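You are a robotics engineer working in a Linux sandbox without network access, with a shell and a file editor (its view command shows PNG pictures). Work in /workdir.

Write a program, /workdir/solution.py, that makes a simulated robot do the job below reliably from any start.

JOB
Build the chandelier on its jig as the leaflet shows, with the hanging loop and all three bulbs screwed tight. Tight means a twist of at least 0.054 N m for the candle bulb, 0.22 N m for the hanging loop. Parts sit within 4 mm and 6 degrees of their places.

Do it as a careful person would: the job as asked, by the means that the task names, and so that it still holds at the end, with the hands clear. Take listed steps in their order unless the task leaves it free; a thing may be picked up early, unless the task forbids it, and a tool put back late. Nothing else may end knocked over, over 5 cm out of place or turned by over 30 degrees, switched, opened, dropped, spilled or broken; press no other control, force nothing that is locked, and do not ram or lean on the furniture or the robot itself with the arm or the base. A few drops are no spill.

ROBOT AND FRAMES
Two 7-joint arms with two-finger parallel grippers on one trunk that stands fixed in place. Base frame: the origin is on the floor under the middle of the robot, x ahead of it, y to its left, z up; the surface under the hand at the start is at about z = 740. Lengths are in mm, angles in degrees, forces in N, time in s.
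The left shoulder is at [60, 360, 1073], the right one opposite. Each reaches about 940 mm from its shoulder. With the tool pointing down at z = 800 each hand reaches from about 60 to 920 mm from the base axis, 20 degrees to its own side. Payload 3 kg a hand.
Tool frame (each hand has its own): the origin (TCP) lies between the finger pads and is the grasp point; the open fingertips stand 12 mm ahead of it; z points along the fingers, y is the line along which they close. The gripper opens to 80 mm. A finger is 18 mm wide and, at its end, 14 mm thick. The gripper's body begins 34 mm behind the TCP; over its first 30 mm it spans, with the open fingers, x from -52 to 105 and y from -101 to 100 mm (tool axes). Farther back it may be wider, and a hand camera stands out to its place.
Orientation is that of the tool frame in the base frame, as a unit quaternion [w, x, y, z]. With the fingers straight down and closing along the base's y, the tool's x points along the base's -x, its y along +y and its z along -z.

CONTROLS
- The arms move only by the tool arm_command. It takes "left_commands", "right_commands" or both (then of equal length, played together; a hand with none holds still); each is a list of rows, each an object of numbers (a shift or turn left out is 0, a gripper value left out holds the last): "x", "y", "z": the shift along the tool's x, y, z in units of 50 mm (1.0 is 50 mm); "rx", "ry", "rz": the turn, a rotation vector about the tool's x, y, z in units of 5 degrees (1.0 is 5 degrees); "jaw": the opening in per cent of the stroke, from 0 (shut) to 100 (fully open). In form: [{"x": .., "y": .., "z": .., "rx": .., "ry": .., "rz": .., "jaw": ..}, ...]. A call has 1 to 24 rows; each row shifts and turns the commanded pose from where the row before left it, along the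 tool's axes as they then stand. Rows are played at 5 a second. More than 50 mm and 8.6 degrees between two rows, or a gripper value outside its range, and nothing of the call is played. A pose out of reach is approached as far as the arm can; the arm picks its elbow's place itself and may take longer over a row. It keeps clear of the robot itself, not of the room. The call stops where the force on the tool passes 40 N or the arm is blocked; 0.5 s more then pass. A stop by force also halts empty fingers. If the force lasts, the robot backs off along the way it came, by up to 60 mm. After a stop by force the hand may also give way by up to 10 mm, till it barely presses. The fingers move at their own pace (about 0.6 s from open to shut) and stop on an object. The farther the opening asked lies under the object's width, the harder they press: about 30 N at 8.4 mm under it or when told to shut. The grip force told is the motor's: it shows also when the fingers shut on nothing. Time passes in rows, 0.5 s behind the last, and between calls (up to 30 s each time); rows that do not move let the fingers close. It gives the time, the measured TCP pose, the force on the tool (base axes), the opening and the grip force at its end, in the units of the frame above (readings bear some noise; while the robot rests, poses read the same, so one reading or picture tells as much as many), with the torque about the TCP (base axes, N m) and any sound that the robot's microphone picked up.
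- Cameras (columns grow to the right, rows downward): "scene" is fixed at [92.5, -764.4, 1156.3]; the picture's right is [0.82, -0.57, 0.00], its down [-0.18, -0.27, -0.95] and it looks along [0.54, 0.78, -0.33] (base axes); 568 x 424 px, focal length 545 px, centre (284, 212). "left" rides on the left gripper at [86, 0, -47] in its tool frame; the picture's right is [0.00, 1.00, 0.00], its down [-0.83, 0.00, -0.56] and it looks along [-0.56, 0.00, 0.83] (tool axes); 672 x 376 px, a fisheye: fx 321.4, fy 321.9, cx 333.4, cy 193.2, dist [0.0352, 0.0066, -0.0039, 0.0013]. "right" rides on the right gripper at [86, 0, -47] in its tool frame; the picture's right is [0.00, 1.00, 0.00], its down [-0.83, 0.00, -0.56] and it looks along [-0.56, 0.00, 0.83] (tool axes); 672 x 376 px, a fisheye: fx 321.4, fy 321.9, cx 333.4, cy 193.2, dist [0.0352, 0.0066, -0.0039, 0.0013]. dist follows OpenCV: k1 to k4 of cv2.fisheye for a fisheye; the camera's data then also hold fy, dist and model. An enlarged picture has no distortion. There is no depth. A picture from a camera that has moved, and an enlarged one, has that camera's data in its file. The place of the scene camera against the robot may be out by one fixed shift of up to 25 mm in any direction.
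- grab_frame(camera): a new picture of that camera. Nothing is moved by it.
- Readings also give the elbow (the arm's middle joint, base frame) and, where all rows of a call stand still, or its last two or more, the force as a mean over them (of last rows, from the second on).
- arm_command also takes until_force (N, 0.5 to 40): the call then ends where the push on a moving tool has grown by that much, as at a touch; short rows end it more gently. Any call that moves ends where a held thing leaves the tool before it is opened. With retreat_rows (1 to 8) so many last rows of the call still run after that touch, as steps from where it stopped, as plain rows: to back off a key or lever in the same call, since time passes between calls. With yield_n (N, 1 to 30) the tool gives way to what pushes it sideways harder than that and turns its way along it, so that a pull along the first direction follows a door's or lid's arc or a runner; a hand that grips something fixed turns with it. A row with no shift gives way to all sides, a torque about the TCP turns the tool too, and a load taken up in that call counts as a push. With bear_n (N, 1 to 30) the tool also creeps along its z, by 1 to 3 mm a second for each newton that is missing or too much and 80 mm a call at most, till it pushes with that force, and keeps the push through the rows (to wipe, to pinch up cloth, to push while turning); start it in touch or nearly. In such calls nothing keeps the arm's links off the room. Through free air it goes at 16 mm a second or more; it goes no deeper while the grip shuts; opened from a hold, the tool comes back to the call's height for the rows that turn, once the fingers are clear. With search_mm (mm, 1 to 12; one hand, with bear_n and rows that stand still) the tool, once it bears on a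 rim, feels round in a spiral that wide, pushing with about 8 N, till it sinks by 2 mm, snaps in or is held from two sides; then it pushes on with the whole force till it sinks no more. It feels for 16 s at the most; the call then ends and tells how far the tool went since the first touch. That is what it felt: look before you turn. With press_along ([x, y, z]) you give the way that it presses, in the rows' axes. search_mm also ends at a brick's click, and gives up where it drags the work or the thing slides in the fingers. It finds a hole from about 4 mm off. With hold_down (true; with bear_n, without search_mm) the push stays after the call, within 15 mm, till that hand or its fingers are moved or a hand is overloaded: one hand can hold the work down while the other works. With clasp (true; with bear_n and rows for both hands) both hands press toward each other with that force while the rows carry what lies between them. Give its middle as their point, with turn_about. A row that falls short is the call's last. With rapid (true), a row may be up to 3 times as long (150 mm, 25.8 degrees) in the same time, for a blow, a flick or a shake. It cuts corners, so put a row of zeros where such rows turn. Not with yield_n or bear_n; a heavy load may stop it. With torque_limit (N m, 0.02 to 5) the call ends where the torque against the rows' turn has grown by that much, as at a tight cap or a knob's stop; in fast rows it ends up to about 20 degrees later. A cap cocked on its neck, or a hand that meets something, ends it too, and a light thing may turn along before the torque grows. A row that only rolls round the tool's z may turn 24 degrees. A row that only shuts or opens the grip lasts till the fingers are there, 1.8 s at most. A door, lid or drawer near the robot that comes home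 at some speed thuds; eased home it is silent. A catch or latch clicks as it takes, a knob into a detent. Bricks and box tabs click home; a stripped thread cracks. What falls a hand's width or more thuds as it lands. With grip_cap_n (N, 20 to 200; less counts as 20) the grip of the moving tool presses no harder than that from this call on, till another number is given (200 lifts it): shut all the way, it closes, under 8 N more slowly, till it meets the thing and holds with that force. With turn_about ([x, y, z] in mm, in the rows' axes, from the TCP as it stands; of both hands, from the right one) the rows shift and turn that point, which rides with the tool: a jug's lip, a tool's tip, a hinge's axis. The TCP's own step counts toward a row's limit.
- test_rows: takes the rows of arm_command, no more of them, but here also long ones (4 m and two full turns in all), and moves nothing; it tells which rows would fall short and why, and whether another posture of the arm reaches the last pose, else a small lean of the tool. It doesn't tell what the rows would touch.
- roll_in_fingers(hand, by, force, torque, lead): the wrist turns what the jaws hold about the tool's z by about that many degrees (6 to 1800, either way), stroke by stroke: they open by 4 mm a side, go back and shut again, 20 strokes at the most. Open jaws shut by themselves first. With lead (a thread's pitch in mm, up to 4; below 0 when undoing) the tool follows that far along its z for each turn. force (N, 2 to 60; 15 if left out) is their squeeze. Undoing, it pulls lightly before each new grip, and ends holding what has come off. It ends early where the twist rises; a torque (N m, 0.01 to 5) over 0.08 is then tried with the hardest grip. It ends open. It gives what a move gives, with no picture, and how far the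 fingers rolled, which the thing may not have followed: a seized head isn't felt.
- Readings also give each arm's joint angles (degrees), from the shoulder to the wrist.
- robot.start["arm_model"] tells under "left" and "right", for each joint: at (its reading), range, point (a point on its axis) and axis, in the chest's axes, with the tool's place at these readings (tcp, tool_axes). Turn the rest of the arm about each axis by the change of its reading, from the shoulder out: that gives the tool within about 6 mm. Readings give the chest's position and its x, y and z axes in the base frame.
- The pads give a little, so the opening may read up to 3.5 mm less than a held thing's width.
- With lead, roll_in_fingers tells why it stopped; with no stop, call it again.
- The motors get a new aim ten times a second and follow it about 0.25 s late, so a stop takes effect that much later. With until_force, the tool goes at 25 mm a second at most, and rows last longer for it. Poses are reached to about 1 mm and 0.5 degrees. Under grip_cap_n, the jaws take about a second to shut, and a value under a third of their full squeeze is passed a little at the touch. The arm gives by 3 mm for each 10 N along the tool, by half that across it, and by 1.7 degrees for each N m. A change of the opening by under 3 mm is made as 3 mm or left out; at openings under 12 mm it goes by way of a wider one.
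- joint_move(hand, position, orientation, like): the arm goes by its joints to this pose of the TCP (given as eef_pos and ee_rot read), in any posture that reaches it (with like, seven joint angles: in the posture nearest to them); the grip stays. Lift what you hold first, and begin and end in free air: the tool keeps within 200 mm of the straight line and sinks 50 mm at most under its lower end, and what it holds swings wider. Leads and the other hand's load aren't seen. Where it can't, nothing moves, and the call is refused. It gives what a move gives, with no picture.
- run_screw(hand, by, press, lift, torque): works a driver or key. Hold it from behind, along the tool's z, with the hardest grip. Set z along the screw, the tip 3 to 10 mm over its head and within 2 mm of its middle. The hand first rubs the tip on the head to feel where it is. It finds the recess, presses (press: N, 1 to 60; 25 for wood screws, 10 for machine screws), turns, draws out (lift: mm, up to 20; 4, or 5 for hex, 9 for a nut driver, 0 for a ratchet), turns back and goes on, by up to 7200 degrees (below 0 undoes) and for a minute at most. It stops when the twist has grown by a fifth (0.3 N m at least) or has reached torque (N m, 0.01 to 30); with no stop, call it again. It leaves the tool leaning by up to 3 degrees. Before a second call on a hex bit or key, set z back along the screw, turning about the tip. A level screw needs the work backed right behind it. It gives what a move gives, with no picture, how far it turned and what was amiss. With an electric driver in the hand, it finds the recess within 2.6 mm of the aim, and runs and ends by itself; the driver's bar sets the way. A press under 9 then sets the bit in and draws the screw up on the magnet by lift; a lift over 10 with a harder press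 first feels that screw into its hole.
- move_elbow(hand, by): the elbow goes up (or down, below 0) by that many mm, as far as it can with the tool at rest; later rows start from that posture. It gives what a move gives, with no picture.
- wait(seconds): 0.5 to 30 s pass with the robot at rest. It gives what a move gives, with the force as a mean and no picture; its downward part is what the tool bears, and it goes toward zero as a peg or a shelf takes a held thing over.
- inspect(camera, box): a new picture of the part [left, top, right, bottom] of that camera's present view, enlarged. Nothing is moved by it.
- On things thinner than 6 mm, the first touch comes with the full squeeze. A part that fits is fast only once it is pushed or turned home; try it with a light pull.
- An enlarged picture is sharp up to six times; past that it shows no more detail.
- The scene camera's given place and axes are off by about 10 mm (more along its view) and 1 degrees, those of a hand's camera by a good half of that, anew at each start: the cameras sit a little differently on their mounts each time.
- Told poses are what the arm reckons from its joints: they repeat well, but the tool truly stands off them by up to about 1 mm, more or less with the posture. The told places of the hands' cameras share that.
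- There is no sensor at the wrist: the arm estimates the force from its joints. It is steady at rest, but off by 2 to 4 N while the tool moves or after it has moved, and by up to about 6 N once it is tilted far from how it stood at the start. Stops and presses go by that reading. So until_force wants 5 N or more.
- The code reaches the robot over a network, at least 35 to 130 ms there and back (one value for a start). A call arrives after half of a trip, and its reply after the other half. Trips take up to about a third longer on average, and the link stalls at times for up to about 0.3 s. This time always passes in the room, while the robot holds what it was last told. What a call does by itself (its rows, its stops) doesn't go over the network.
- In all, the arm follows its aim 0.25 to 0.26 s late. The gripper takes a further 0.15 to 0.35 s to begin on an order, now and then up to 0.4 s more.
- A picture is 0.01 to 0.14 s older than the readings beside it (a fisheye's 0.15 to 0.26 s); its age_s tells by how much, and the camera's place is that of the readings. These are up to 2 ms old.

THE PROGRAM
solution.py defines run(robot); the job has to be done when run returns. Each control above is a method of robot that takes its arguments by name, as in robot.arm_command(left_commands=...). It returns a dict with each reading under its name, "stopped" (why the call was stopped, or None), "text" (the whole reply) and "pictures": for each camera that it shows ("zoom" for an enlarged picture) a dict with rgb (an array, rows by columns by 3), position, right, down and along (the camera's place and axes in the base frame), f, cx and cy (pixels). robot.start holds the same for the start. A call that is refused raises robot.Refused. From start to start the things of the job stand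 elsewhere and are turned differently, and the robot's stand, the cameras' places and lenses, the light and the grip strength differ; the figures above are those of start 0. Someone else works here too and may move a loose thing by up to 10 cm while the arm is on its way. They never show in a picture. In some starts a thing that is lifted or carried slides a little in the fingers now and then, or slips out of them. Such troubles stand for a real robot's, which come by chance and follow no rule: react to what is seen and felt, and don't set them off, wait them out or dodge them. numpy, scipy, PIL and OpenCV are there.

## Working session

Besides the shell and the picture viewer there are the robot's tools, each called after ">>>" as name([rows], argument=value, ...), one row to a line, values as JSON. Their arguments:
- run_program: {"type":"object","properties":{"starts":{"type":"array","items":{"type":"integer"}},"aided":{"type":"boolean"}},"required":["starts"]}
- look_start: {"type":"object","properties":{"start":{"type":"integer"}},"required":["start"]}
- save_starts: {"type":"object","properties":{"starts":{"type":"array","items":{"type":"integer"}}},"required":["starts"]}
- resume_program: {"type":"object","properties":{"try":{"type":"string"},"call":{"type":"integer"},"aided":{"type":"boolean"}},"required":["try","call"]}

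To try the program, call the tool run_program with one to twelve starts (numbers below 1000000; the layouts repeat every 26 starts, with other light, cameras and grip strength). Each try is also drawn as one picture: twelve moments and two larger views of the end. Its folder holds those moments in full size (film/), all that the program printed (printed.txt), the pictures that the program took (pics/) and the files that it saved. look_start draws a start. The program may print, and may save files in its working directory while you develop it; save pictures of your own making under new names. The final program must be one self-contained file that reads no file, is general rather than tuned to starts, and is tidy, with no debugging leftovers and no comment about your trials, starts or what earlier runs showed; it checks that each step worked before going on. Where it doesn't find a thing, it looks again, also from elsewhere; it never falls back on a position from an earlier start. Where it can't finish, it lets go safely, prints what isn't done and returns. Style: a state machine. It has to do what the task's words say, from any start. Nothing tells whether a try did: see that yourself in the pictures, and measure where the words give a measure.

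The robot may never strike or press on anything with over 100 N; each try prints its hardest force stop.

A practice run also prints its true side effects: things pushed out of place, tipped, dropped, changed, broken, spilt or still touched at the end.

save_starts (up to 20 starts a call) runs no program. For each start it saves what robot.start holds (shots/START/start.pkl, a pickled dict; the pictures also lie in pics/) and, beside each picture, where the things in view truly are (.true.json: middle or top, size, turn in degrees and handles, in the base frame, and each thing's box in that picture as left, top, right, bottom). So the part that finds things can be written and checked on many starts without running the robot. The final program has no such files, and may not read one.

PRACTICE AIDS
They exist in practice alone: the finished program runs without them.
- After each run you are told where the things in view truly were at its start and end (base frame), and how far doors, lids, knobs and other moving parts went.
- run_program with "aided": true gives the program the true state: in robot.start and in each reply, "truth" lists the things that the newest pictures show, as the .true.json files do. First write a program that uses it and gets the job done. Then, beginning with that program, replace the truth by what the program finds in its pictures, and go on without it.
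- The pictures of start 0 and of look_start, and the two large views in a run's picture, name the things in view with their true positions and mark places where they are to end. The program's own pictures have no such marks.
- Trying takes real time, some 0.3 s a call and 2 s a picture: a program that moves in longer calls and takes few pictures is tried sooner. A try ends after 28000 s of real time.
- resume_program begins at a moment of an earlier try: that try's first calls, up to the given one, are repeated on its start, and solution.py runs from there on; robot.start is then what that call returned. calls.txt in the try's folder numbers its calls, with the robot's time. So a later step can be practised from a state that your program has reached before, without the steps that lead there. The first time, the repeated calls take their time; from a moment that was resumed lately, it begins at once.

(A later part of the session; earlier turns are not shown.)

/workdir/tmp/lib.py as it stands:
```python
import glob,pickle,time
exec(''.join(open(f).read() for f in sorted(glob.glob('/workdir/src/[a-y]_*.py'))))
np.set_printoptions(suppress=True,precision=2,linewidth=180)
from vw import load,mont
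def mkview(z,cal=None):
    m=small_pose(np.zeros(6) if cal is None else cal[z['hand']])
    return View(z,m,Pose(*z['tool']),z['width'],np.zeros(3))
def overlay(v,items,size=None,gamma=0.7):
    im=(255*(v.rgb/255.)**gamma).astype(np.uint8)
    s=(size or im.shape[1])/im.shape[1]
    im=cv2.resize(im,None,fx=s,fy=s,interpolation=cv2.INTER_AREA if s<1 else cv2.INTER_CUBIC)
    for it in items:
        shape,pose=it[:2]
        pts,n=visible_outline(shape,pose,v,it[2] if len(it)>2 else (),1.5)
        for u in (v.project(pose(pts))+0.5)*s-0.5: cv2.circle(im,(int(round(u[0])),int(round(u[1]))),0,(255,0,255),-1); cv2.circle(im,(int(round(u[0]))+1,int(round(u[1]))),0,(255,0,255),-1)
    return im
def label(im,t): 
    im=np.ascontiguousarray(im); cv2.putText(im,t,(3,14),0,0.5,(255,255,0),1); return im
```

```bash
cd /workdir/tmp; python3 t40.py 049 2>&1 | cut -c1-220; python3 t41.py 049 2>/dev/null
```

```text
== 049_start237 jig [660.   50.7 740. ] [660.  50. 740.]
1336 true_up l    0 cup r+0.0 t-3.7 z817.1 tilt r+0.2 t+0.1 0.82 | sleeve(r+1.0 t-3.0 z847) cup(r+0.0 t-4.0 z824) bulb(r+1.0 t-4.0 z892)
1353 true_up l -120 cup r-1.1 t-2.5 z817.5 tilt r-0.1 t-0.2 0.85 | cup(r-0.2 t-2.4 z825) sleeve(r-0.2 t-2.4 z847)
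1371 true_up l  120 cup r+1.3 t-3.1 z817.0 tilt r-0.0 t+0.2 0.85 | sleeve(r+1.3 t-3.0 z847) cup(r-0.1 t-3.4 z824)
1391 true_up l    0 cup r+0.5 t+0.3 z817.2 tilt r+0.2 t+0.1 0.83 | sleeve(r+1.0 t+1.0 z847) cup(r+1.0 t+0.0 z824) bulb(r+1.0 t+0.0 z892)
1397 true_up l -120 cup r-0.9 t+0.1 z817.7 tilt r-0.1 t-0.2 0.84 | cup(r-0.8 t+0.7 z825) sleeve(r-0.8 t+0.7 z848)
1406 true_up l  120 cup r+0.6 t-1.7 z817.0 tilt r-0.0 t+0.2 0.83 | sleeve(r+0.0 t-1.2 z847) cup(r-0.5 t-2.0 z825)
1422 true_up l    0 cup r+0.4 t+0.4 z817.4 tilt r+0.2 t+0.1 0.83 | sleeve(r+1.0 t+1.0 z847) cup(r+1.0 t+0.0 z824) bulb(r+1.0 t+0.0 z892)
1428 true_up l -120 cup r-1.0 t+0.4 z817.5 tilt r-0.1 t-0.2 0.84 | cup(r-0.8 t+0.7 z825) sleeve(r-0.8 t+0.7 z847)
1435 true_up l  120 cup r+0.5 t-1.4 z817.2 tilt r-0.1 t+0.2 0.85 | sleeve(r-0.5 t-2.0 z847) cup(r-0.5 t-2.0 z825)
1459 insert l    0 cup r+0.8 t+0.5 z817.0 tilt r+0.0 t+0.2 0.82 | sleeve(r+1.0 t+1.0 z847) cup(r+1.0 t+0.0 z824) bulb(r+1.0 t+0.0 z892)
1468 insert l    0 shade r+3.0 t+1.6 z819.8 tilt r+0.7 t+0.1 0.70 | sleeve(r+2.0 t+0.0 z846) cup(r+2.0 t+0.0 z824) shade(r+3.0 t+1.0 z875) bulb(r+2.0 t+0.0 z891)
1491 insert r -120 shade r-14.8 t+4.1 z948.9 tilt r-0.4 t-0.2 0.76 | cup(r-0.8 t+0.7 z825) sleeve(r-0.8 t+0.7 z847)
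1492 insert r -120 cup r-0.3 t+0.4 z817.8 tilt r+0.1 t-0.3 0.83 | cup(r-0.8 t+0.7 z825) sleeve(r-0.8 t+0.7 z847)
1501 insert r -120 shade r-1.2 t+0.3 z821.8 tilt r+0.2 t-0.2 0.71 | cup(r-0.8 t+0.7 z825) shade(r-1.3 t+1.5 z877) sleeve(r+0.0 t+1.2 z847)
1525 insert l  120 shade r-12.9 t-9.6 z950.4 tilt r+0.1 t+0.4 0.76 | sleeve(r+0.0 t-1.2 z847) cup(r+0.0 t-1.2 z824)
1526 insert l  120 cup r+0.1 t-2.1 z817.0 tilt r+0.2 t+0.2 0.88 | sleeve(r+0.0 t-1.2 z847) cup(r+0.0 t-1.2 z824)
1535 insert l  120 shade r+2.6 t-1.9 z822.8 tilt r+0.8 t-0.1 0.61 | sleeve(r+0.9 t-1.7 z846) shade(r+1.4 t-0.8 z876) cup(r+0.0 t-1.2 z824)
1541 true_up l    0 shade r+3.8 t+0.8 z819.5 tilt r+0.3 t-0.0 0.63 | sleeve(r+1.0 t+0.0 z846) cup(r+1.0 t+0.0 z824) shade(r+3.0 t+1.0 z876) bulb(r+2.0 t+0.0 z891)
1561 true_up r -120 shade r-1.5 t+0.4 z821.7 tilt r+0.1 t-0.0 0.85 | cup(r-0.8 t+0.7 z825) shade(r-0.8 t+0.7 z877) sleeve(r-0.8 t+0.7 z847)
1576 true_up l  120 shade r+2.9 t-2.3 z819.5 tilt r+0.2 t+0.1 0.65 | sleeve(r+0.9 t-1.7 z846) shade(r+1.4 t-0.8 z876) cup(r+0.0 t-1.2 z824)
1589 true_up l    0 shade r+1.2 t+0.7 z819.6 tilt r-0.1 t+0.1 0.60 | sleeve(r+1.0 t+0.0 z846) cup(r+1.0 t+1.0 z824) shade(r+0.0 t+1.0 z876) bulb(r+2.0 t+0.0 z891)
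1602 true_up r -120 shade r-1.4 t+0.5 z821.4 tilt r+0.1 t+0.0 0.86 | cup(r+0.0 t+1.2 z825) shade(r-0.8 t+0.7 z877) sleeve(r+0.0 t+1.2 z847)
1616 true_up l  120 shade r+0.9 t-0.9 z819.1 tilt r+0.6 t-0.2 0.84 | sleeve(r+0.0 t-1.2 z846) shade(r-0.8 t-0.7 z876) cup(r+0.0 t-1.2 z824)
== 049_start240 jig [609.3   0.3 740. ] [610.   0. 740.]
1194 true_up r    0 cup r+0.5 t-2.5 z818.2 tilt r+0.2 t+0.1 0.75 | cup(r+0.0 t-3.0 z824) sleeve(r+0.0 t-3.0 z847)
1219 true_up l -120 cup r-0.3 t-3.8 z818.2 tilt r-0.1 t-0.2 0.88 | sleeve(r-1.1 t-2.9 z847) cup(r-0.2 t-2.4 z825)
1237 true_up l  120 cup r+1.3 t-0.1 z817.6 tilt r+0.3 t+0.1 0.82 | cup(r+0.0 t-1.2 z824) sleeve(r+0.0 t-1.2 z847) bulb(r+1.4 t-0.8 z892)
1261 true_up r    0 cup r+0.2 t+0.1 z818.2 tilt r+0.2 t+0.0 0.76 | cup(r+0.0 t+0.0 z824) sleeve(r+0.0 t+0.0 z847)
1275 true_up l -120 cup r-0.1 t-2.1 z817.9 tilt r-0.1 t-0.2 0.86 | sleeve(r+0.2 t-1.1 z847) cup(r+0.2 t-1.1 z825)
1288 true_up l  120 cup r+0.5 t+1.2 z817.5 tilt r+0.2 t+0.1 0.80 | cup(r-0.3 t+0.2 z824) sleeve(r-0.3 t+0.2 z847) bulb(r+0.5 t-0.3 z892)
1301 true_up r    0 cup r+0.4 t+1.6 z818.0 tilt r+0.2 t+0.0 0.72 | cup(r+0.0 t+1.0 z824) sleeve(r+0.0 t+1.0 z847)
1315 true_up l -120 cup r-0.7 t+0.2 z817.8 tilt r-0.1 t-0.2 0.85 | sleeve(r-0.8 t+0.7 z847) cup(r-0.8 t+0.7 z825)
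1343 insert r    0 shade r-13.5 t-0.8 z949.9 tilt r-0.2 t-0.4 0.76 | cup(r+0.0 t+1.0 z824) sleeve(r+0.0 t+1.0 z847) shade(r-13.0 t-1.0 z1003)
1344 insert r    0 cup r+0.1 t+1.5 z817.9 tilt r+0.4 t+0.0 0.84 | cup(r+0.0 t+1.0 z824) sleeve(r+0.0 t+1.0 z847) shade(r-13.0 t-1.0 z1003)
1353 insert r    0 shade r+3.0 t+1.2 z820.5 tilt r+0.7 t+0.0 0.74 | cup(r+1.0 t+1.0 z824) sleeve(r+1.0 t+1.0 z846) shade(r+3.0 t+1.0 z876)
1373 insert r -120 shade r-12.2 t+8.0 z949.9 tilt r-0.0 t+0.0 0.77 | sleeve(r-0.8 t+0.7 z847) cup(r-0.8 t+0.7 z825)
1374 insert r -120 cup r-0.3 t+0.1 z817.9 tilt r+0.1 t-0.3 0.90 | sleeve(r-0.8 t+0.7 z847) cup(r-0.8 t+0.7 z825)
1383 insert r -120 shade r+0.2 t-0.5 z821.7 tilt r-0.0 t-0.0 0.66 | sleeve(r-0.8 t+0.7 z847) cup(r+0.0 t+1.2 z825) shade(r-0.8 t+0.7 z877)
1405 insert l  120 shade r-9.0 t-10.4 z949.0 tilt r+0.2 t+0.2 0.77 | cup(r-0.3 t+0.2 z824) sleeve(r-0.3 t+0.2 z847) bulb(r+0.5 t-0.3 z892)
1406 insert l  120 cup r+0.3 t+0.6 z817.4 tilt r+0.5 t+0.3 0.89 | cup(r-0.3 t+0.2 z824) sleeve(r-0.3 t+0.2 z847) bulb(r+0.5 t-0.3 z892)
1415 insert l  120 shade r+2.8 t+0.7 z820.1 tilt r+0.9 t+0.0 0.75 | cup(r-0.3 t+0.2 z824) shade(r+1.4 t-0.8 z876) sleeve(r+0.5 t-0.3 z846) bulb(r+1.0 t+0.6 z891)
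1421 true_up l    0 shade r+3.9 t+1.1 z820.3 tilt r-0.0 t+0.2 0.65 | cup(r+1.0 t+1.0 z824) sleeve(r+1.0 t+1.0 z846) shade(r+3.0 t+1.0 z876)
1442 true_up r -120 shade r-0.3 t-0.1 z821.2 tilt r+0.1 t-0.0 0.78 | sleeve(r-0.8 t+0.7 z847) cup(r-0.8 t+0.7 z825) shade(r-0.8 t+0.7 z877)
1456 true_up l  120 shade r+2.8 t-0.3 z820.0 tilt r+0.7 t-0.1 0.80 | cup(r-0.3 t+0.2 z824) shade(r+1.4 t-0.8 z876) sleeve(r+0.5 t-0.3 z846) bulb(r+1.0 t+0.6 z891)
1462 true_up l    0 shade r-0.1 t+0.5 z820.3 tilt r+0.1 t+0.1 0.68 | cup(r+0.0 t+1.0 z824) sleeve(r+0.0 t+0.0 z846) shade(r-1.0 t+0.0 z876)
== 049_start242 jig [610.5  99.1 740. ] [610. 100. 740.]
1246 true_up l    0 cup r+0.2 t-3.2 z818.0 tilt r-0.1 t-0.2 0.87 | cup(r+0.0 t-2.0 z825) sleeve(r+0.0 t-1.0 z848)
1262 true_up l  120 cup r-1.1 t-2.9 z817.5 tilt r-0.1 t+0.1 0.84 | cup(r+0.4 t-2.5 z825) sleeve(r+1.3 t-3.0 z847)
1279 true_up l -120 cup r+0.1 t-1.8 z817.2 tilt r+0.1 t-0.1 0.84 | cup(r-0.2 t-2.4 z824) sleeve(r-0.2 t-2.4 z847) bulb(r+0.3 t-3.3 z892)
1297 true_up l    0 cup r-0.0 t+0.5 z817.9 tilt r-0.1 t-0.2 0.85 | cup(r-1.0 t+2.0 z825) sleeve(r+0.0 t+2.0 z848)
1309 true_up l  120 cup r-1.2 t-1.1 z817.2 tilt r-0.1 t+0.1 0.87 | cup(r+0.0 t-1.2 z825) sleeve(r+0.9 t-1.7 z847)
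1323 true_up r -120 cup r+0.1 t+0.3 z817.8 tilt r-0.1 t+0.1 0.85 | cup(r-0.7 t-1.6 z824) sleeve(r-0.7 t-1.6 z847) bulb(r+0.7 t-1.9 z892)
1336 true_up l    0 cup r-0.0 t-1.2 z818.0 tilt r-0.1 t-0.2 0.86 | cup(r-1.0 t+0.0 z825) sleeve(r-1.0 t+1.0 z848)
1353 insert l    0 shade r-15.1 t-3.3 z948.2 tilt r+0.2 t-0.2 0.63 | cup(r-1.0 t+0.0 z825) sleeve(r-1.0 t+1.0 z848)
1354 insert l    0 cup r-0.8 t-0.7 z818.1 tilt r+0.3 t-0.1 0.90 | cup(r-1.0 t+0.0 z825) sleeve(r-1.0 t+1.0 z848)
1363 insert l    0 shade r+2.2 t-1.2 z821.7 tilt r+0.2 t+0.2 0.74 | shade(r+1.0 t-1.0 z877) cup(r+0.0 t+0.0 z825) sleeve(r+0.0 t+0.0 z848)
1389 insert r  120 shade r+7.0 t+11.4 z948.8 tilt r-0.0 t+0.2 0.87 | cup(r+0.0 t-1.2 z824) sleeve(r+0.9 t-1.7 z847) shade(r+8.4 t+11.3 z1002)
1390 insert r  120 cup r-1.3 t-0.9 z817.6 tilt r-0.2 t-0.1 0.90 | cup(r+0.0 t-1.2 z824) sleeve(r+0.9 t-1.7 z847) shade(r+8.4 t+11.3 z1002)
1399 insert r  120 shade r-1.0 t-2.1 z821.1 tilt r+0.5 t+0.2 0.69 | cup(r+0.0 t-1.2 z824) sleeve(r+0.9 t-1.7 z847) shade(r+0.9 t-1.7 z876)
1416 insert r -120 shade r-7.7 t-11.5 z949.1 tilt r-0.3 t+0.3 0.75 | cup(r-0.7 t-1.6 z824) sleeve(r-0.7 t-1.6 z847) bulb(r+0.7 t-1.9 z892)
1417 insert r -120 cup r+0.4 t-0.4 z817.7 tilt r+0.1 t+0.3 0.89 | cup(r-0.7 t-1.6 z824) sleeve(r-0.7 t-1.6 z847) bulb(r+0.7 t-1.9 z892)
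1426 insert r -120 shade r+1.4 t-1.0 z821.0 tilt r+0.4 t-0.2 0.71 | cup(r-0.7 t-1.6 z824) sleeve(r+0.2 t-1.1 z847) shade(r-0.2 t-2.4 z876) bulb(r+0.7 t-1.9 z892)
1438 true_up l    0 shade r+2.0 t-1.0 z821.0 tilt r+0.0 t+0.2 0.80 | shade(r+1.0 t-1.0 z877) cup(r+0.0 t+0.0 z825) sleeve(r+0.0 t+0.0 z848)
1444 true_up l  120 shade r+0.3 t-1.1 z820.1 tilt r+0.2 t+0.1 0.74 | cup(r+0.0 t-1.2 z824) sleeve(r+0.9 t-1.7 z847) shade(r+0.9 t-1.7 z876)
1458 true_up r -120 shade r+1.0 t-1.8 z820.5 tilt r+0.4 t-0.2 0.87 | cup(r-0.7 t-1.6 z824) sleeve(r+0.2 t-1.1 z847) shade(r-0.2 t-2.4 z876) bulb(r+0.7 t-1.9 z892)
== 049_start244 jig [709.2 100.8 740. ] [710. 100. 740.]
1349 true_up l    0 cup r-1.5 t-4.7 z817.7 tilt r+0.2 t+0.1 0.84 | cup(r-1.0 t-5.0 z824) sleeve(r+0.0 t-5.0 z847) bulb(r+0.0 t-5.0 z892)
1373 true_up r -120 cup r-0.9 t-0.6 z817.9 tilt r-0.1 t+0.2 0.82 | sleeve(r-0.3 t-0.2 z847) cup(r-0.3 t-0.2 z824)
1398 true_up l  120 cup r+0.3 t-1.7 z817.9 tilt r+0.1 t+0.1 0.86 | cup(r+0.0 t-1.2 z825) sleeve(r-0.5 t-2.0 z848)
1416 true_up l    0 cup r-1.2 t+2.8 z817.5 tilt r+0.2 t+0.0 0.76 | cup(r+0.0 t+2.0 z824) sleeve(r+0.0 t+2.0 z847) bulb(r+1.0 t+2.0 z892)
1436 true_up r -120 cup r-0.5 t+0.4 z818.0 tilt r-0.1 t+0.2 0.80 | sleeve(r+0.5 t+0.3 z847) cup(r+0.5 t+0.3 z824)
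1455 true_up l  120 cup r+0.2 t-0.7 z817.8 tilt r+0.1 t+0.1 0.83 | cup(r-0.8 t-0.7 z825) sleeve(r-0.8 t-0.7 z848)
1469 true_up l    0 cup r-1.3 t+1.1 z817.9 tilt r+0.2 t+0.0 0.78 | cup(r-1.0 t+1.0 z824) sleeve(r+0.0 t+1.0 z847) bulb(r+0.0 t+1.0 z892)
1482 true_up r -120 cup r-0.5 t+0.6 z817.8 tilt r-0.1 t+0.2 0.79 | sleeve(r+0.0 t+1.2 z847) cup(r+0.5 t+0.3 z824)
1504 true_up l  120 cup r+0.1 t+0.4 z818.0 tilt r+0.1 t+0.1 0.81 | cup(r-0.3 t+0.2 z825) sleeve(r-0.3 t+0.2 z848)
1511 true_up l    0 cup r-1.4 t-0.3 z817.8 tilt r+0.2 t+0.0 0.82 | cup(r+0.0 t-1.0 z824) sleeve(r+0.0 t-1.0 z847) bulb(r+0.0 t-1.0 z892)
1524 true_up r -120 cup r-0.3 t-1.4 z817.9 tilt r-0.1 t+0.2 0.85 | sleeve(r+1.0 t-0.6 z847) cup(r+1.0 t-0.6 z824)
1550 insert l    0 shade r-16.2 t+0.3 z947.9 tilt r+0.6 t+0.2 0.73 | cup(r+0.0 t-1.0 z824) sleeve(r+0.0 t-1.0 z847) bulb(r+0.0 t-1.0 z892)
1551 insert l    0 cup r-1.4 t-0.3 z817.8 tilt r+0.3 t+0.0 0.79 | cup(r+0.0 t-1.0 z824) sleeve(r+0.0 t-1.0 z847) bulb(r+0.0 t-1.0 z892)
1560 insert l    0 shade r+1.0 t-0.3 z820.5 tilt r+0.3 t-0.2 0.73 | cup(r+1.0 t-1.0 z824) sleeve(r+1.0 t-1.0 z847) shade(r+2.0 t-1.0 z876) bulb(r+1.0 t-1.0 z892)
1575 insert l -120 shade r+8.2 t-10.7 z950.5 tilt r+0.1 t-0.2 0.82 | sleeve(r+1.0 t-0.6 z847) cup(r+1.0 t-0.6 z824) shade(r+7.8 t-8.2 z1004)
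1576 insert l -120 cup r+0.9 t-2.2 z817.7 tilt r-0.1 t+0.3 0.92 | sleeve(r+1.0 t-0.6 z847) cup(r+1.0 t-0.6 z824) shade(r+7.8 t-8.2 z1004)
1585 insert l -120 shade r+0.9 t-0.5 z820.8 tilt r+0.6 t+0.0 0.79 | sleeve(r+0.5 t+0.3 z847) cup(r+0.5 t+0.3 z824) shade(r+0.5 t+0.3 z876)
1608 insert r  120 shade r+10.4 t-7.7 z948.8 tilt r+0.4 t-0.2 0.72 | shade(r+10.8 t-8.5 z1002) cup(r-0.3 t+0.2 z825) sleeve(r-0.3 t+0.2 z848)
1609 insert r  120 cup r-0.5 t+0.9 z818.0 tilt r+0.1 t+0.1 0.76 | shade(r+10.8 t-8.5 z1002) cup(r-0.3 t+0.2 z825) sleeve(r-0.3 t+0.2 z848)
1618 insert r  120 shade r-1.7 t+0.2 z821.9 tilt r+0.6 t-0.2 0.58 | shade(r-1.7 t-0.2 z877) cup(r-0.3 t+0.2 z825) sleeve(r-0.8 t-0.7 z848)
1630 true_up l    0 shade r+0.8 t+0.1 z820.2 tilt r+0.2 t-0.1 0.72 | cup(r+1.0 t-1.0 z824) sleeve(r+1.0 t-1.0 z847) shade(r+2.0 t-1.0 z876) bulb(r+1.0 t-1.0 z892)
1636 true_up l -120 shade r+0.9 t-0.5 z820.0 tilt r+0.3 t+0.1 0.85 | sleeve(r+1.0 t-0.6 z847) cup(r+0.5 t+0.3 z824) shade(r+0.5 t+0.3 z876)
1642 true_up l  120 shade r-1.1 t+0.1 z820.8 tilt r-0.1 t-0.1 0.85 | shade(r-1.7 t-0.2 z877) cup(r-0.3 t+0.2 z825) sleeve(r-0.8 t-0.7 z848)
== 049_start247 jig [510.5  -0.6 740. ] [510.  -0. 740.]
1282 true_up r    0 cup r-0.8 t-5.2 z818.3 tilt r-0.1 t-0.2 0.85 | cup(r-1.0 t-4.0 z825) sleeve(r-1.0 t-4.0 z848)
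1307 true_up l  120 cup r-0.4 t-0.9 z817.2 tilt r+0.2 t+0.1 0.81 | sleeve(r+1.4 t-0.8 z847) cup(r+0.0 t-1.2 z824) bulb(r+1.4 t-0.8 z892)
1324 true_up l -120 cup r-1.5 t-4.8 z817.6 tilt r+0.0 t-0.0 0.29 | cup(r+0.2 t-1.1 z824) sleeve(r+0.7 t-1.9 z847)
1341 true_up r    0 cup r-0.9 t-2.3 z818.2 tilt r-0.1 t-0.2 0.86 | cup(r-1.0 t-1.0 z825) sleeve(r-1.0 t-1.0 z847)
1362 true_up l  120 cup r-0.9 t+1.3 z817.2 tilt r+0.2 t+0.1 0.77 | sleeve(r+0.2 t+1.1 z847) cup(r+0.2 t+1.1 z824) bulb(r+0.7 t+1.9 z892)
1384 true_up r -120 cup r+0.0 t-2.3 z817.6 tilt r-0.0 t-0.0 0.41 | cup(r-0.3 t-0.2 z824) sleeve(r-0.3 t-0.2 z847)
1392 true_up r    0 cup r-0.8 t+0.1 z818.4 tilt r-0.1 t-0.2 0.85 | cup(r-1.0 t+1.0 z825) sleeve(r-1.0 t+1.0 z847)
1406 true_up l  120 cup r-0.8 t-0.6 z817.4 tilt r+0.2 t+0.1 0.82 | sleeve(r+0.5 t-0.3 z847) cup(r+0.5 t-0.3 z825) bulb(r+0.5 t-0.3 z892)
1417 true_up r -120 cup r-0.5 t-2.2 z817.4 tilt r-0.0 t+0.0 0.30 | cup(r-0.3 t-0.2 z824) sleeve(r-0.3 t-0.2 z847)
1428 true_up l -120 cup r-0.4 t-2.8 z817.5 tilt r-0.0 t-0.0 0.35 | cup(r-0.3 t-0.2 z824) sleeve(r-0.3 t-0.2 z847)
1451 insert r    0 shade r-15.1 t+1.7 z948.8 tilt r+0.1 t-0.2 0.77 | cup(r-1.0 t+1.0 z825) sleeve(r-1.0 t+1.0 z847)
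1452 insert r    0 cup r+0.4 t-0.2 z818.5 tilt r+0.2 t-0.2 0.86 | cup(r-1.0 t+1.0 z825) sleeve(r-1.0 t+1.0 z847)
1461 insert r    0 shade r+0.9 t+0.5 z822.0 tilt r+0.2 t-0.1 0.68 | shade(r+0.0 t+1.0 z877) cup(r-1.0 t+1.0 z825) sleeve(r-1.0 t+1.0 z847)
1479 insert r  120 shade r+6.9 t-11.6 z948.7 tilt r+0.3 t+0.3 0.78 | sleeve(r+0.5 t-0.3 z847) cup(r+0.5 t-0.3 z824) bulb(r+0.5 t-0.3 z892)
1480 insert r  120 cup r-0.9 t+0.3 z817.5 tilt r+0.1 t+0.3 0.91 | sleeve(r+0.5 t-0.3 z847) cup(r+0.5 t-0.3 z824) bulb(r+0.5 t-0.3 z892)
1489 insert r  120 shade r+0.4 t-0.9 z820.7 tilt r+0.5 t+0.6 0.66 | sleeve(r+0.5 t-0.3 z846) shade(r+0.9 t-1.7 z876) cup(r+0.5 t-0.3 z824) bulb(r+1.9 t+0.1 z892)
1508 insert r -120 shade r-10.6 t-9.4 z948.8 tilt r+0.1 t-0.6 0.88 | cup(r-0.3 t-0.2 z824) sleeve(r-0.3 t-0.2 z847)
1509 insert r -120 cup r+1.0 t+1.1 z817.3 tilt r+0.5 t-0.3 0.85 | cup(r-0.3 t-0.2 z824) sleeve(r-0.3 t-0.2 z847)
1518 insert r -120 shade r+1.6 t+1.7 z820.8 tilt r+0.5 t-0.3 0.75 | cup(r+0.5 t+0.3 z824) sleeve(r-0.3 t-0.2 z846) shade(r+0.5 t+0.3 z876)
1531 true_up l    0 shade r-0.2 t+0.3 z820.5 tilt r+0.0 t+0.0 0.68 | shade(r+0.0 t+1.0 z877) cup(r-1.0 t+1.0 z825) sleeve(r-1.0 t+1.0 z847)
1537 true_up l  120 shade r+2.3 t-1.6 z820.0 tilt r-0.1 t+0.4 0.63 | sleeve(r+0.5 t-0.3 z846) shade(r+0.9 t-1.7 z876) cup(r+0.5 t-0.3 z824) bulb(r+1.9 t+0.1 z892)
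1557 true_up r -120 shade r+1.1 t+1.6 z820.8 tilt r+0.7 t-0.2 0.84 | cup(r+0.5 t+0.3 z824) sleeve(r-0.3 t-0.2 z847) shade(r+0.0 t+1.2 z876)
1571 true_up l    0 shade r-0.4 t+0.3 z820.8 tilt r+0.0 t+0.0 0.69 | shade(r+0.0 t+1.0 z877) cup(r-1.0 t+1.0 z825) sleeve(r-1.0 t+1.0 z847)
1577 true_up l  120 shade r-1.0 t+0.4 z819.6 tilt r+0.5 t+0.1 0.75 | sleeve(r+0.5 t-0.3 z846) shade(r-0.3 t+0.2 z876) cup(r-0.3 t+0.2 z824) bulb(r+1.9 t+0.1 z891)
== 049_start255 jig [ 459.9 -148.9  740. ] [ 460. -150.  740.]
1233 true_up r    0 cup r-0.4 t-4.0 z818.4 tilt r-0.1 t-0.2 0.86 | sleeve(r-1.0 t-5.0 z847) cup(r-1.0 t-5.0 z825)
1260 true_up l -120 cup r-1.5 t+1.3 z817.1 tilt r-0.0 t-0.1 0.85 | cup(r+0.0 t+1.2 z824) sleeve(r+0.0 t+1.2 z847)
1278 true_up l  120 cup r+1.2 t-1.5 z817.2 tilt r+0.2 t+0.1 0.79 | sleeve(r+0.5 t-0.3 z847) cup(r+0.0 t-1.2 z824) bulb(r+0.9 t-1.7 z892)
1306 true_up r    0 cup r-0.5 t+0.2 z818.5 tilt r-0.1 t-0.2 0.85 | sleeve(r-1.0 t-1.0 z847) cup(r-1.0 t-1.0 z825)
1329 true_up l -120 cup r-1.5 t+0.6 z817.3 tilt r-0.1 t-0.1 0.85 | cup(r+0.0 t+1.2 z824) sleeve(r+0.0 t+1.2 z847)
1335 true_up l  120 cup r+0.7 t+1.5 z817.2 tilt r+0.2 t+0.0 0.75 | sleeve(r-0.2 t+2.4 z847) cup(r-0.2 t+2.4 z824) bulb(r+0.7 t+1.9 z892)
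1359 true_up r    0 cup r-0.6 t+1.2 z818.4 tilt r-0.1 t-0.2 0.85 | sleeve(r-1.0 t+0.0 z847) cup(r-1.0 t+1.0 z825)
1375 true_up l -120 cup r-1.5 t+0.8 z817.2 tilt r-0.1 t-0.1 0.84 | cup(r+0.0 t+1.2 z824) sleeve(r+0.0 t+1.2 z847)
1381 true_up l  120 cup r+0.6 t+0.6 z817.4 tilt r+0.2 t+0.0 0.76 | sleeve(r+0.2 t+1.1 z847) cup(r-0.7 t+1.6 z825) bulb(r+0.2 t+1.1 z892)
1407 insert r    0 shade r-10.7 t+10.5 z949.5 tilt r+0.5 t-0.1 0.78 | shade(r-11.0 t+10.0 z1002) sleeve(r-1.0 t+0.0 z847) cup(r-1.0 t+1.0 z825)
1408 insert r    0 cup r-0.3 t+1.3 z818.5 tilt r+0.1 t-0.3 0.90 | shade(r-11.0 t+10.0 z1002) sleeve(r-1.0 t+0.0 z847) cup(r-1.0 t+1.0 z825)
1417 insert r    0 shade r-0.4 t+0.9 z822.3 tilt r+0.0 t-0.0 0.67 | shade(r-1.0 t+0.0 z877) sleeve(r-1.0 t+0.0 z847) cup(r-1.0 t+1.0 z825)
1445 insert l -120 shade r+6.1 t-8.2 z948.7 tilt r-0.0 t+0.2 0.77 | cup(r+0.0 t+1.2 z824) shade(r+6.9 t-8.7 z1002) sleeve(r+0.0 t+1.2 z847)
1446 insert l -120 cup r-1.0 t+0.6 z817.3 tilt r-0.2 t+0.1 0.89 | cup(r+0.0 t+1.2 z824) shade(r+6.9 t-8.7 z1002) sleeve(r+0.0 t+1.2 z847)
1455 insert l -120 shade r+0.2 t+0.9 z819.9 tilt r+0.7 t+0.4 0.82 | cup(r+0.0 t+1.2 z824) shade(r+1.4 t+0.8 z876) sleeve(r+0.0 t+1.2 z846)
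1481 insert r  120 shade r+8.8 t-11.6 z949.8 tilt r+0.4 t-0.3 0.76 | sleeve(r-0.2 t+2.4 z847) cup(r-0.7 t+1.6 z824) shade(r+7.9 t-11.5 z1002) bulb(r+0.2 t+1.1 z892)
1482 insert r  120 cup r+0.4 t+1.5 z817.5 tilt r+0.2 t+0.2 0.86 | sleeve(r-0.2 t+2.4 z847) cup(r-0.7 t+1.6 z824) shade(r+7.9 t-11.5 z1002) bulb(r+0.2 t+1.1 z892)
1491 insert r  120 shade r+0.1 t+2.9 z820.8 tilt r+0.7 t-0.1 0.59 | sleeve(r+0.7 t+1.9 z846) cup(r-0.2 t+2.4 z824) shade(r-0.2 t+2.4 z876) bulb(r+1.5 t+1.4 z891)
1497 true_up r    0 shade r-1.3 t+1.1 z821.8 tilt r+0.2 t-0.1 0.70 | shade(r-1.0 t+0.0 z877) sleeve(r-1.0 t+0.0 z847) cup(r-1.0 t+1.0 z825)
1502 true_up r -120 shade r+1.9 t+0.2 z820.5 tilt r-0.3 t+0.2 0.62 | cup(r+0.0 t+1.2 z824) shade(r+1.4 t+0.8 z876) sleeve(r+0.0 t+1.2 z846)
1515 true_up r  120 shade r+0.8 t+2.5 z820.7 tilt r+0.4 t+0.1 0.60 | sleeve(r+0.7 t+1.9 z846) cup(r+0.7 t+1.9 z824) shade(r-0.2 t+2.4 z876) bulb(r+1.5 t+1.4 z891)
1527 true_up r    0 shade r-1.0 t+1.0 z821.8 tilt r+0.3 t-0.1 0.69 | shade(r-1.0 t+0.0 z877) sleeve(r-1.0 t+0.0 z847) cup(r-1.0 t+0.0 z825)
1532 true_up r -120 shade r-1.1 t-0.1 z820.3 tilt r+0.5 t+0.2 0.78 | cup(r-0.8 t+0.7 z824) shade(r-0.8 t+0.7 z876) sleeve(r+0.5 t+0.3 z846)
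1538 true_up r  120 shade r+0.6 t+0.8 z820.4 tilt r+0.1 t+0.2 0.62 | sleeve(r+0.2 t+1.1 z846) cup(r+0.2 t+1.1 z824) shade(r-0.7 t+1.6 z876) bulb(r+1.5 t+1.4 z891)
237 0: +0.7 -0.2 -0.2 | 1: -1.1 -1.4 -1.3 | 2: -3.0 -1.4 -1.3 | 3: -1.8 -1.6 -2.8 | S: +0.1 -0.7 +0.4
240 0: +0.0 -0.6 -0.2 | 1: -0.7 -0.8 -1.1 | 2: -2.3 -0.7 -0.9 | 3: -0.9 -1.1 -1.8 | S: +0.5 +0.1 +0.4
242 0: +0.7 +0.8 +0.8 | 1: -0.6 -0.4 -1.0 | 2: -1.4 -1.5 -1.6 | 3: -0.5 -2.2 -1.1 | S: +0.1 -0.7 -0.7
244 0: +0.6 +0.0 -0.2 | 1: -1.5 -1.6 -1.4 | 2: -1.9 -0.9 -1.0 | 3: -1.8 -1.3 -1.6 | S: -0.5 +0.1 -0.1
247 0: +0.4 -0.1 -0.2 | 1: -1.5 -1.4 -1.0 | 2: -1.9 -1.4 -1.0 | 3: -1.9 -2.7 -1.0 | S: +0.5 -0.1 -0.1
255 0: +0.7 +0.2 +0.8 | 1: -0.8 -1.1 -0.9 | 2: -1.9 -1.3 -0.8 | 3: -1.6 -0.7 -1.1 | S: +0.2 +0.8 +0.5
```

```bash
cd /workdir/tmp; cat mp.py; cat show.py | head -60; ls ../runs/049_start247 | head -5; ls ../runs/049_start247/pics | tail -30
```

```text
import sys,glob,cv2,numpy as np
run=sys.argv[1]; S=int(sys.argv[3]); C=int(sys.argv[2]); ims=[]
for n in sys.argv[4:]:
    f=glob.glob('/workdir/runs/%s/pics/%03d_*.png'%(run,int(n)))[0]; im=cv2.imread(f); k=S/max(im.shape[:2]); im=cv2.resize(im,None,fx=k,fy=k,interpolation=cv2.INTER_AREA)
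    o=np.zeros((S,S,3),np.uint8); o[:im.shape[0],:im.shape[1]]=im[:S,:S]; cv2.putText(o,n,(4,16),0,0.55,(0,255,255),2); ims.append(o)
while len(ims)%C: ims.append(0*ims[0])
cv2.imwrite('/workdir/tmp/a.png',np.vstack([np.hstack(ims[i:i+C]) for i in range(0,len(ims),C)]))
import sys
from lib import *
def shrunk(data,scale):
    if scale>=1: return data
    rgb=cv2.resize(data['rgb'],None,fx=scale,fy=scale,interpolation=cv2.INTER_AREA)
    return dict(data,rgb=rgb,f=data['f']*scale,cx=(data['cx']+.5)*scale-.5,cy=(data['cy']+.5)*scale-.5)
def loadv(run,n,point=None,res=5):
    z=pickle.load(open('/workdir/runs/%s/v%04d.pkl'%(run,n),'rb')); z['rgb']=cv2.imdecode(z['jpg'],1)[:,:,::-1].copy()
    if point is not None: z=shrunk(z,res*np.linalg.norm(z['position']-point)/z['f'])
    v=View(z,Pose(*z['mount']),Pose(*z['tool']),z['width'],z.get('bias',np.zeros(3))); v.n=n; return v
def show(run,ns,cols=3,size=500,out='/workdir/tmp/a.png',fit=True):
    try: F=pickle.load(open('/workdir/runs/%s/fits.pkl'%run,'rb'))
    except Exception: F=[]
    ims=[]
    for n in ns:
        v=loadv(run,n)
        items={}
        for f in F:
            if n in f[1] and f[0] in SHAPES and fit: items[(f[0],tuple((f[3][0]/15).round()))]=(SHAPES[f[0]],Pose(*f[3]))
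        s=size*v.rgb.shape[1]/max(v.rgb.shape[:2])
        ims.append(label(overlay(v,list(items.values()),s),str(n)))
    mont(ims,cols,out)
if __name__=='__main__':
    a=sys.argv
    show(a[1],[int(x) for x in a[4:] if x!='-'],int(a[2]),int(a[3]),fit='-' not in a)
calls.txt
calls_dev.txt
dev.txt
film
film.png
823_zoom.json
823_zoom.png
832_zoom.json
832_zoom.png
839_zoom.json
839_zoom.png
846_zoom.json
846_zoom.png
856_zoom.json
856_zoom.png
857_zoom.json
857_zoom.png
941_zoom.json
941_zoom.png
948_zoom.json
948_zoom.png
954_zoom.json
954_zoom.png
955_left.json
955_left.png
963_zoom.json
963_zoom.png
968_zoom.json
968_zoom.png
981_zoom.json
981_zoom.png
987_zoom.json
987_zoom.png
998_zoom.json
998_zoom.png
```

```bash
cd /workdir/tmp; python3 show.py 049_start247 3 400 1282 1307 1324 1384 1417 1428
```

```text
(no output)
```

View /workdir/tmp/a.png

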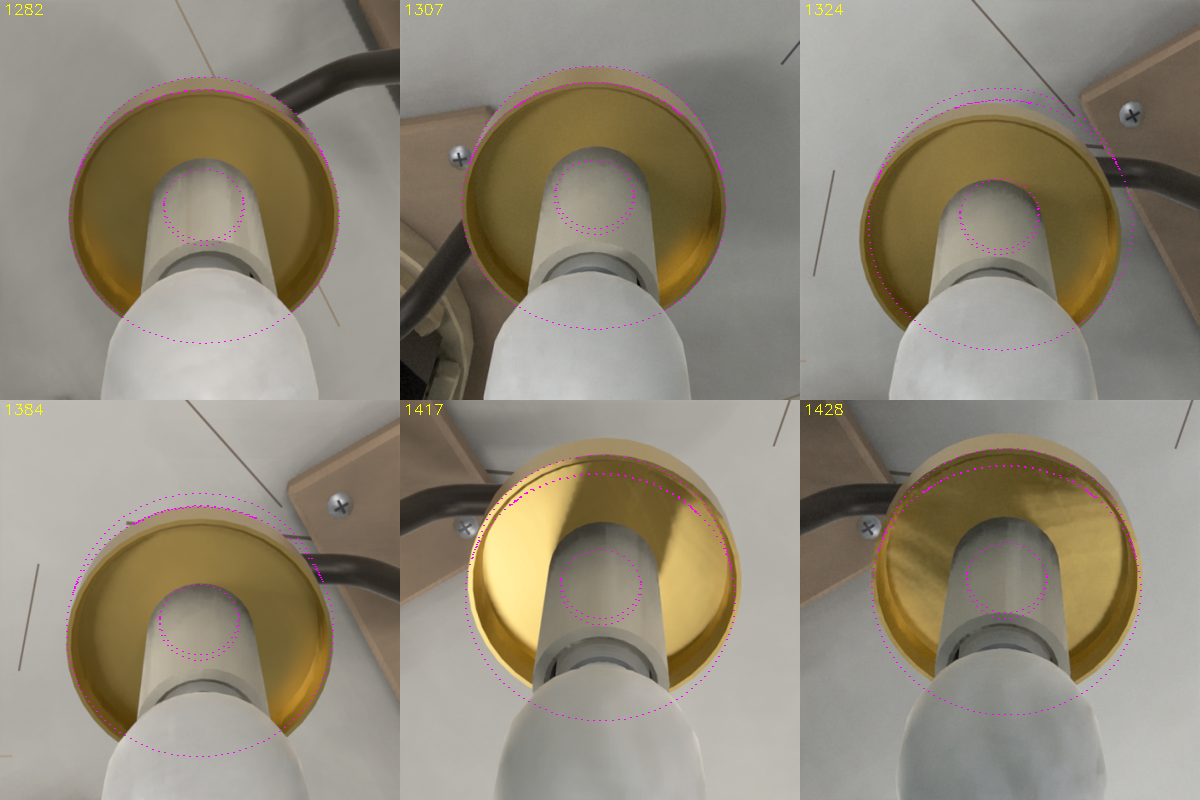

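```bash
cd /workdir; cat src/c_vision.py | sed -n 95,283p; cat src/e_room.py | head -10; grep -n "class Match" -A48 src/*.py | cut -d- -f3- | head -80
```

```text
        return np.maximum(over - 1.5 * np.maximum(along - 0.4, 0), 0)


SIGHT_STEPS = np.r_[0:12:0.6, 12:60:1.2, 60:250:4.0]
FINGER_STEPS = np.arange(70, 135, 2.0)
Fit = namedtuple("Fit", "pose score")


def score_of(fit):
    return fit.score


def picture_normals(view, pose, points, tangents):
    ends = view.project(pose([points, points + 0.1 * tangents]))
    return unit(ends[1] - ends[0])[:, ::-1] * (1, -1)


def visible_outline(shape, pose, view, others=(), spacing=1.0):
    """Outline points that the view shows, in the shape's frame, and their picture normals."""
    points, tangents = shape.outline(pose.inverse()(view.pose.p), spacing)
    world = pose(points)
    uv = view.project(world)
    keep = view.shows(uv, 6)
    toward = unit(view.pose.p - world)
    sight = world[:, None] + toward[:, None] * SIGHT_STEPS[:, None]
    for other, at in ((shape, pose), *others):
        offset = at(other.middle) - world
        along = np.clip((offset * toward).sum(1, keepdims=True), 0, None)
        near = keep & (np.linalg.norm(offset - along * toward, axis=1) < other.radius)
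        if not other.clear and near.any():
            keep[near] = ~other.hides(at.inverse()(sight[near])).any(1)
    near_hand = view.pose.p - toward[:, None] * FINGER_STEPS[:, None]
    nearer = FINGER_STEPS < np.linalg.norm(world - view.pose.p, axis=1)[:, None] + 2
    keep &= ~(view.fingers.hides(view.tool.inverse()(near_hand)) & nearer).any(1)
    return points[keep], picture_normals(view, pose, points[keep], tangents[keep])


def best_shift(view, uv, normals, reach):
    """The shift in the picture, up to `reach` pixels, that lays the outline on most edges."""
    step = 1.5 if reach < 14 else 3.0 if reach < 60 else 4.5
    line = np.arange(-math.ceil(reach / step), math.ceil(reach / step) + 1) * step
    shifts = np.stack(np.meshgrid(line, line), -1).reshape(-1, 2)
    shifts = shifts[np.hypot(*shifts.T) <= reach + step]
    some = slice(None, None, max(1, len(uv) // 130))
    strength = view.edge_strength(uv[some] + shifts[:, None], normals[some], step * 0.7)
    score = (strength / (strength + 1.5)).mean(1)
    return shifts[np.argmax(score * (1 - 0.15 * (np.hypot(*shifts.T) / reach) ** 2))]


def nearest_edges(view, uv, normals, reach):
    """For each outline point the distance along its normal to the best edge, and its weight."""
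    blur = 1.2 if reach < 6 else 2.1
    offsets = np.arange(-reach, reach + 0.1, 0.5)
    places = uv[:, None] + normals[:, None] * offsets[:, None]
    strength = view.edge_strength(places, normals[:, None], blur)
    peak = (strength[:, 1:-1] >= strength[:, :-2]) & (strength[:, 1:-1] > strength[:, 2:])
    merit = peak * strength[:, 1:-1] / (strength[:, 1:-1] + 1.5)
    best = np.argmax(merit * np.exp(-0.7 * (offsets[1:-1] / reach) ** 2), axis=1)
    rows = np.arange(len(uv))
    left, middle, right = (strength[rows, best + i] for i in range(3))
    between = 0.25 * (left - right) / np.minimum(left - 2 * middle + right, -1e-6)
    weight = peak[rows, best] * middle ** 2 / (middle ** 2 + 1.0)
    return offsets[best + 1] + np.clip(between, -0.5, 0.5), weight


def fit_shape(shape, views, guess, spread, frame=None, others=(), search=0.0):
    """Moves `guess` until the shape's outline lies on the edges in the views.

    `spread` holds the expected errors: shifts along and turns about the axes of `frame`.
    `search` is how far off (mm) the guess may be in the first view. The score is the share of
    the outline that found an edge.
    """
    frame = frame or Pose(guess.p)
    spread = np.maximum(np.array(spread, float), 1e-3)
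    local = frame.inverse() * guess
    change = np.zeros(6)

    def pose_at(six):
        return frame * small_pose(six) * local

    def slopes(view, points):
        uv = view.project(pose_at(change)(points))
        return uv, np.stack([(view.project(pose_at(change + 0.01 * e)(points)) - uv) / 0.01
                             for e in np.eye(6)], -1)

    def solve(rows, targets, weights):
        normal = rows.T @ (rows * weights[:, None]) + np.diag(spread ** -2.0)
        return np.linalg.solve(normal, rows.T @ (targets * weights) - change / spread ** 2)

    def outlines():
        seen = []
        for view in views:
            pixel = np.linalg.norm(view.pose.p - guess.p) / view.f
            points, normals = visible_outline(shape, pose_at(change), view, others,
                                              max(0.7, 2.5 * pixel))
            if len(points) >= 12:
                seen.append((view, points, normals, pixel))
        return seen

    if search:
        for view, points, normals, pixel in outlines()[:1]:
            uv, slope = slopes(view, points)
            shift = best_shift(view, uv, normals, search / pixel)
            change += solve(slope.mean(0), shift, np.ones(2))
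    score = 0.0
    for round_, reach in enumerate((9, 7, 5, 4, 3, 3, 2.5)):
        if round_ in (0, 2, 5):
            seen = outlines()
        if not seen:
            return Fit(guess, 0.0)
        rows, gaps, weights = [], [], []
        for view, points, normals, pixel in seen:
            uv, slope = slopes(view, points)
            gap, weight = nearest_edges(view, uv, normals, reach if pixel < 0.6 else 2 + reach / 5)
            rows.append(np.einsum("nij,ni->nj", slope, normals))
            gaps.append(gap)
            weights.append(weight)
        rows, gaps, weights = (np.concatenate(x) for x in (rows, gaps, weights))
        step = np.zeros(6)
        for _ in range(4):
            agree = 1 / (1 + ((gaps - rows @ step) / (0.35 * reach)) ** 2)
            step = solve(rows, gaps, 0.1 * weights * agree ** 2)
        change += step
        score = float(np.mean(weights * np.exp(-0.5 * ((gaps - rows @ step) / 1.3) ** 2)))
    return Fit(pose_at(change), score)


class Match:
    """The best fit so far of a thing's shape to some views, out of several guesses."""

    def __init__(self, thing, views, others, frame=None):
        self.shape, self.views, self.others, self.frame = thing.shape, views, others, frame
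        self.pose, self.score, self.merit = thing.pose, 0.0, 0.0

    def attempt(self, guesses, spread, search, handicap=0.0, enough=1.0):
        """Tries the guesses until the score is enough; to count they must make up the handicap."""
        for guess in guesses:
            if self.score >= enough:
                break
            frame = self.frame or Pose(guess(self.shape.middle))
            fit = fit_shape(self.shape, self.views, guess, spread, frame, self.others, search)
            if fit.score - handicap > self.merit:
                self.pose, self.score, self.merit = fit.pose, fit.score, fit.score - handicap
        return self


def nearest_views(views, point, count):
    """The views that show the point from nearest by; those with it near their edge come later."""
    def remoteness(view):
        return np.linalg.norm(view.pose.p - point) + 120 * (not view.shows(view.project(point), 25))

    return sorted((view for view in views if view.shows(view.project(point), -25)),
                  key=remoteness)[:count]


@lru_cache(maxsize=2000)
def rough_outline(shape, direction, spacing):
    """The outline points and tangents that are seen from about this direction."""
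    eye = shape.middle + 400 * unit(direction)
    points, tangents = shape.outline(eye, spacing)
    sight = points[:, None] + unit(eye - points)[:, None] * SIGHT_STEPS[:, None]
    keep = ~shape.hides(sight).any(1)
    return points[keep], tangents[keep]


def scan(shape, rests, places, views, step):
    """For each way of resting and each place, the share of the outline that lies on edges."""
    scores = np.zeros((len(rests), len(places)))
    tiles = np.unique(places[:, :2] // 80, axis=0, return_inverse=True)[1].ravel()
    for tile in np.unique(tiles):
        here = places[tiles == tile]
        middle = here.mean(0)
        nearest = nearest_views(views, middle, 6)
        for i, rest in enumerate(rests):
            found, sought, pose = 0.0, 20.0, rest.shifted(middle)
            for view in nearest:
                eye = pose.inverse()(view.pose.p) - shape.middle
                points, tangents = rough_outline(shape, tuple(np.round(8 * unit(eye))), 1.5 * step)
                uv = view.project(rest(points) + here[:, None])
                blur = 0.6 * max(2, round(step * view.f / np.linalg.norm(view.pose.p - middle)))
                normals = picture_normals(view, pose, points, tangents)
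                strength = view.edge_strength(uv, normals, blur)
                shown = view.shows(uv, 6)
                found += (shown * strength / (strength + 1.5)).sum(1)
                sought += shown.sum(1)
                if view is not nearest[0] and (found + 5 < 0.18 * sought).all():
                    break
            scores[i, tiles == tile] = found / sought
    return scores
# ---------------------------------------------------------------------------------------------
# Keeping clear of things
# ---------------------------------------------------------------------------------------------

TIGHT = 40.0
KEYED_PARTS, TURNED_PARTS = ("hub", "arm"), ("hub", "arm", "loop")


class Thing:
    """Something on the table or in a hand, with its shape and its last known pose."""
src/c_vision.py:222:class Match:
    """The best fit so far of a thing's shape to some views, out of several guesses."""

    def __init__(self, thing, views, others, frame=None):
        self.shape, self.views, self.others, self.frame = thing.shape, views, others, frame
        self.pose, self.score, self.merit = thing.pose, 0.0, 0.0

    def attempt(self, guesses, spread, search, handicap=0.0, enough=1.0):
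        """Tries the guesses until the score is enough; to count they must make up the handicap."""
        for guess in guesses:
            if self.score >= enough:
                break
            frame = self.frame or Pose(guess(self.shape.middle))
            fit = fit_shape(self.shape, self.views, guess, spread, frame, self.others, search)
            if fit.score - handicap > self.merit:
                self.pose, self.score, self.merit = fit.pose, fit.score, fit.score - handicap
        return self


def nearest_views(views, point, count):
    """The views that show the point from nearest by; those with it near their edge come later."""
    def remoteness(view):
        return np.linalg.norm(view.pose.p - point) + 120 * (not view.shows(view.project(point), 25))

    return sorted((view for view in views if view.shows(view.project(point), -25)),
                  key=remoteness)[:count]


@lru_cache(maxsize=2000)
def rough_outline(shape, direction, spacing):
    """The outline points and tangents that are seen from about this direction."""
    eye = shape.middle + 400 * unit(direction)
    points, tangents = shape.outline(eye, spacing)
    sight = points[:, None] + unit(eye - points)[:, None] * SIGHT_STEPS[:, None]
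    keep = ~shape.hides(sight).any(1)
    return points[keep], tangents[keep]


def scan(shape, rests, places, views, step):
    """For each way of resting and each place, the share of the outline that lies on edges."""
    scores = np.zeros((len(rests), len(places)))
    tiles = np.unique(places[:, :2] // 80, axis=0, return_inverse=True)[1].ravel()
    for tile in np.unique(tiles):
        here = places[tiles == tile]
        middle = here.mean(0)
        nearest = nearest_views(views, middle, 6)
        for i, rest in enumerate(rests):
            found, sought, pose = 0.0, 20.0, rest.shifted(middle)
            for view in nearest:
```

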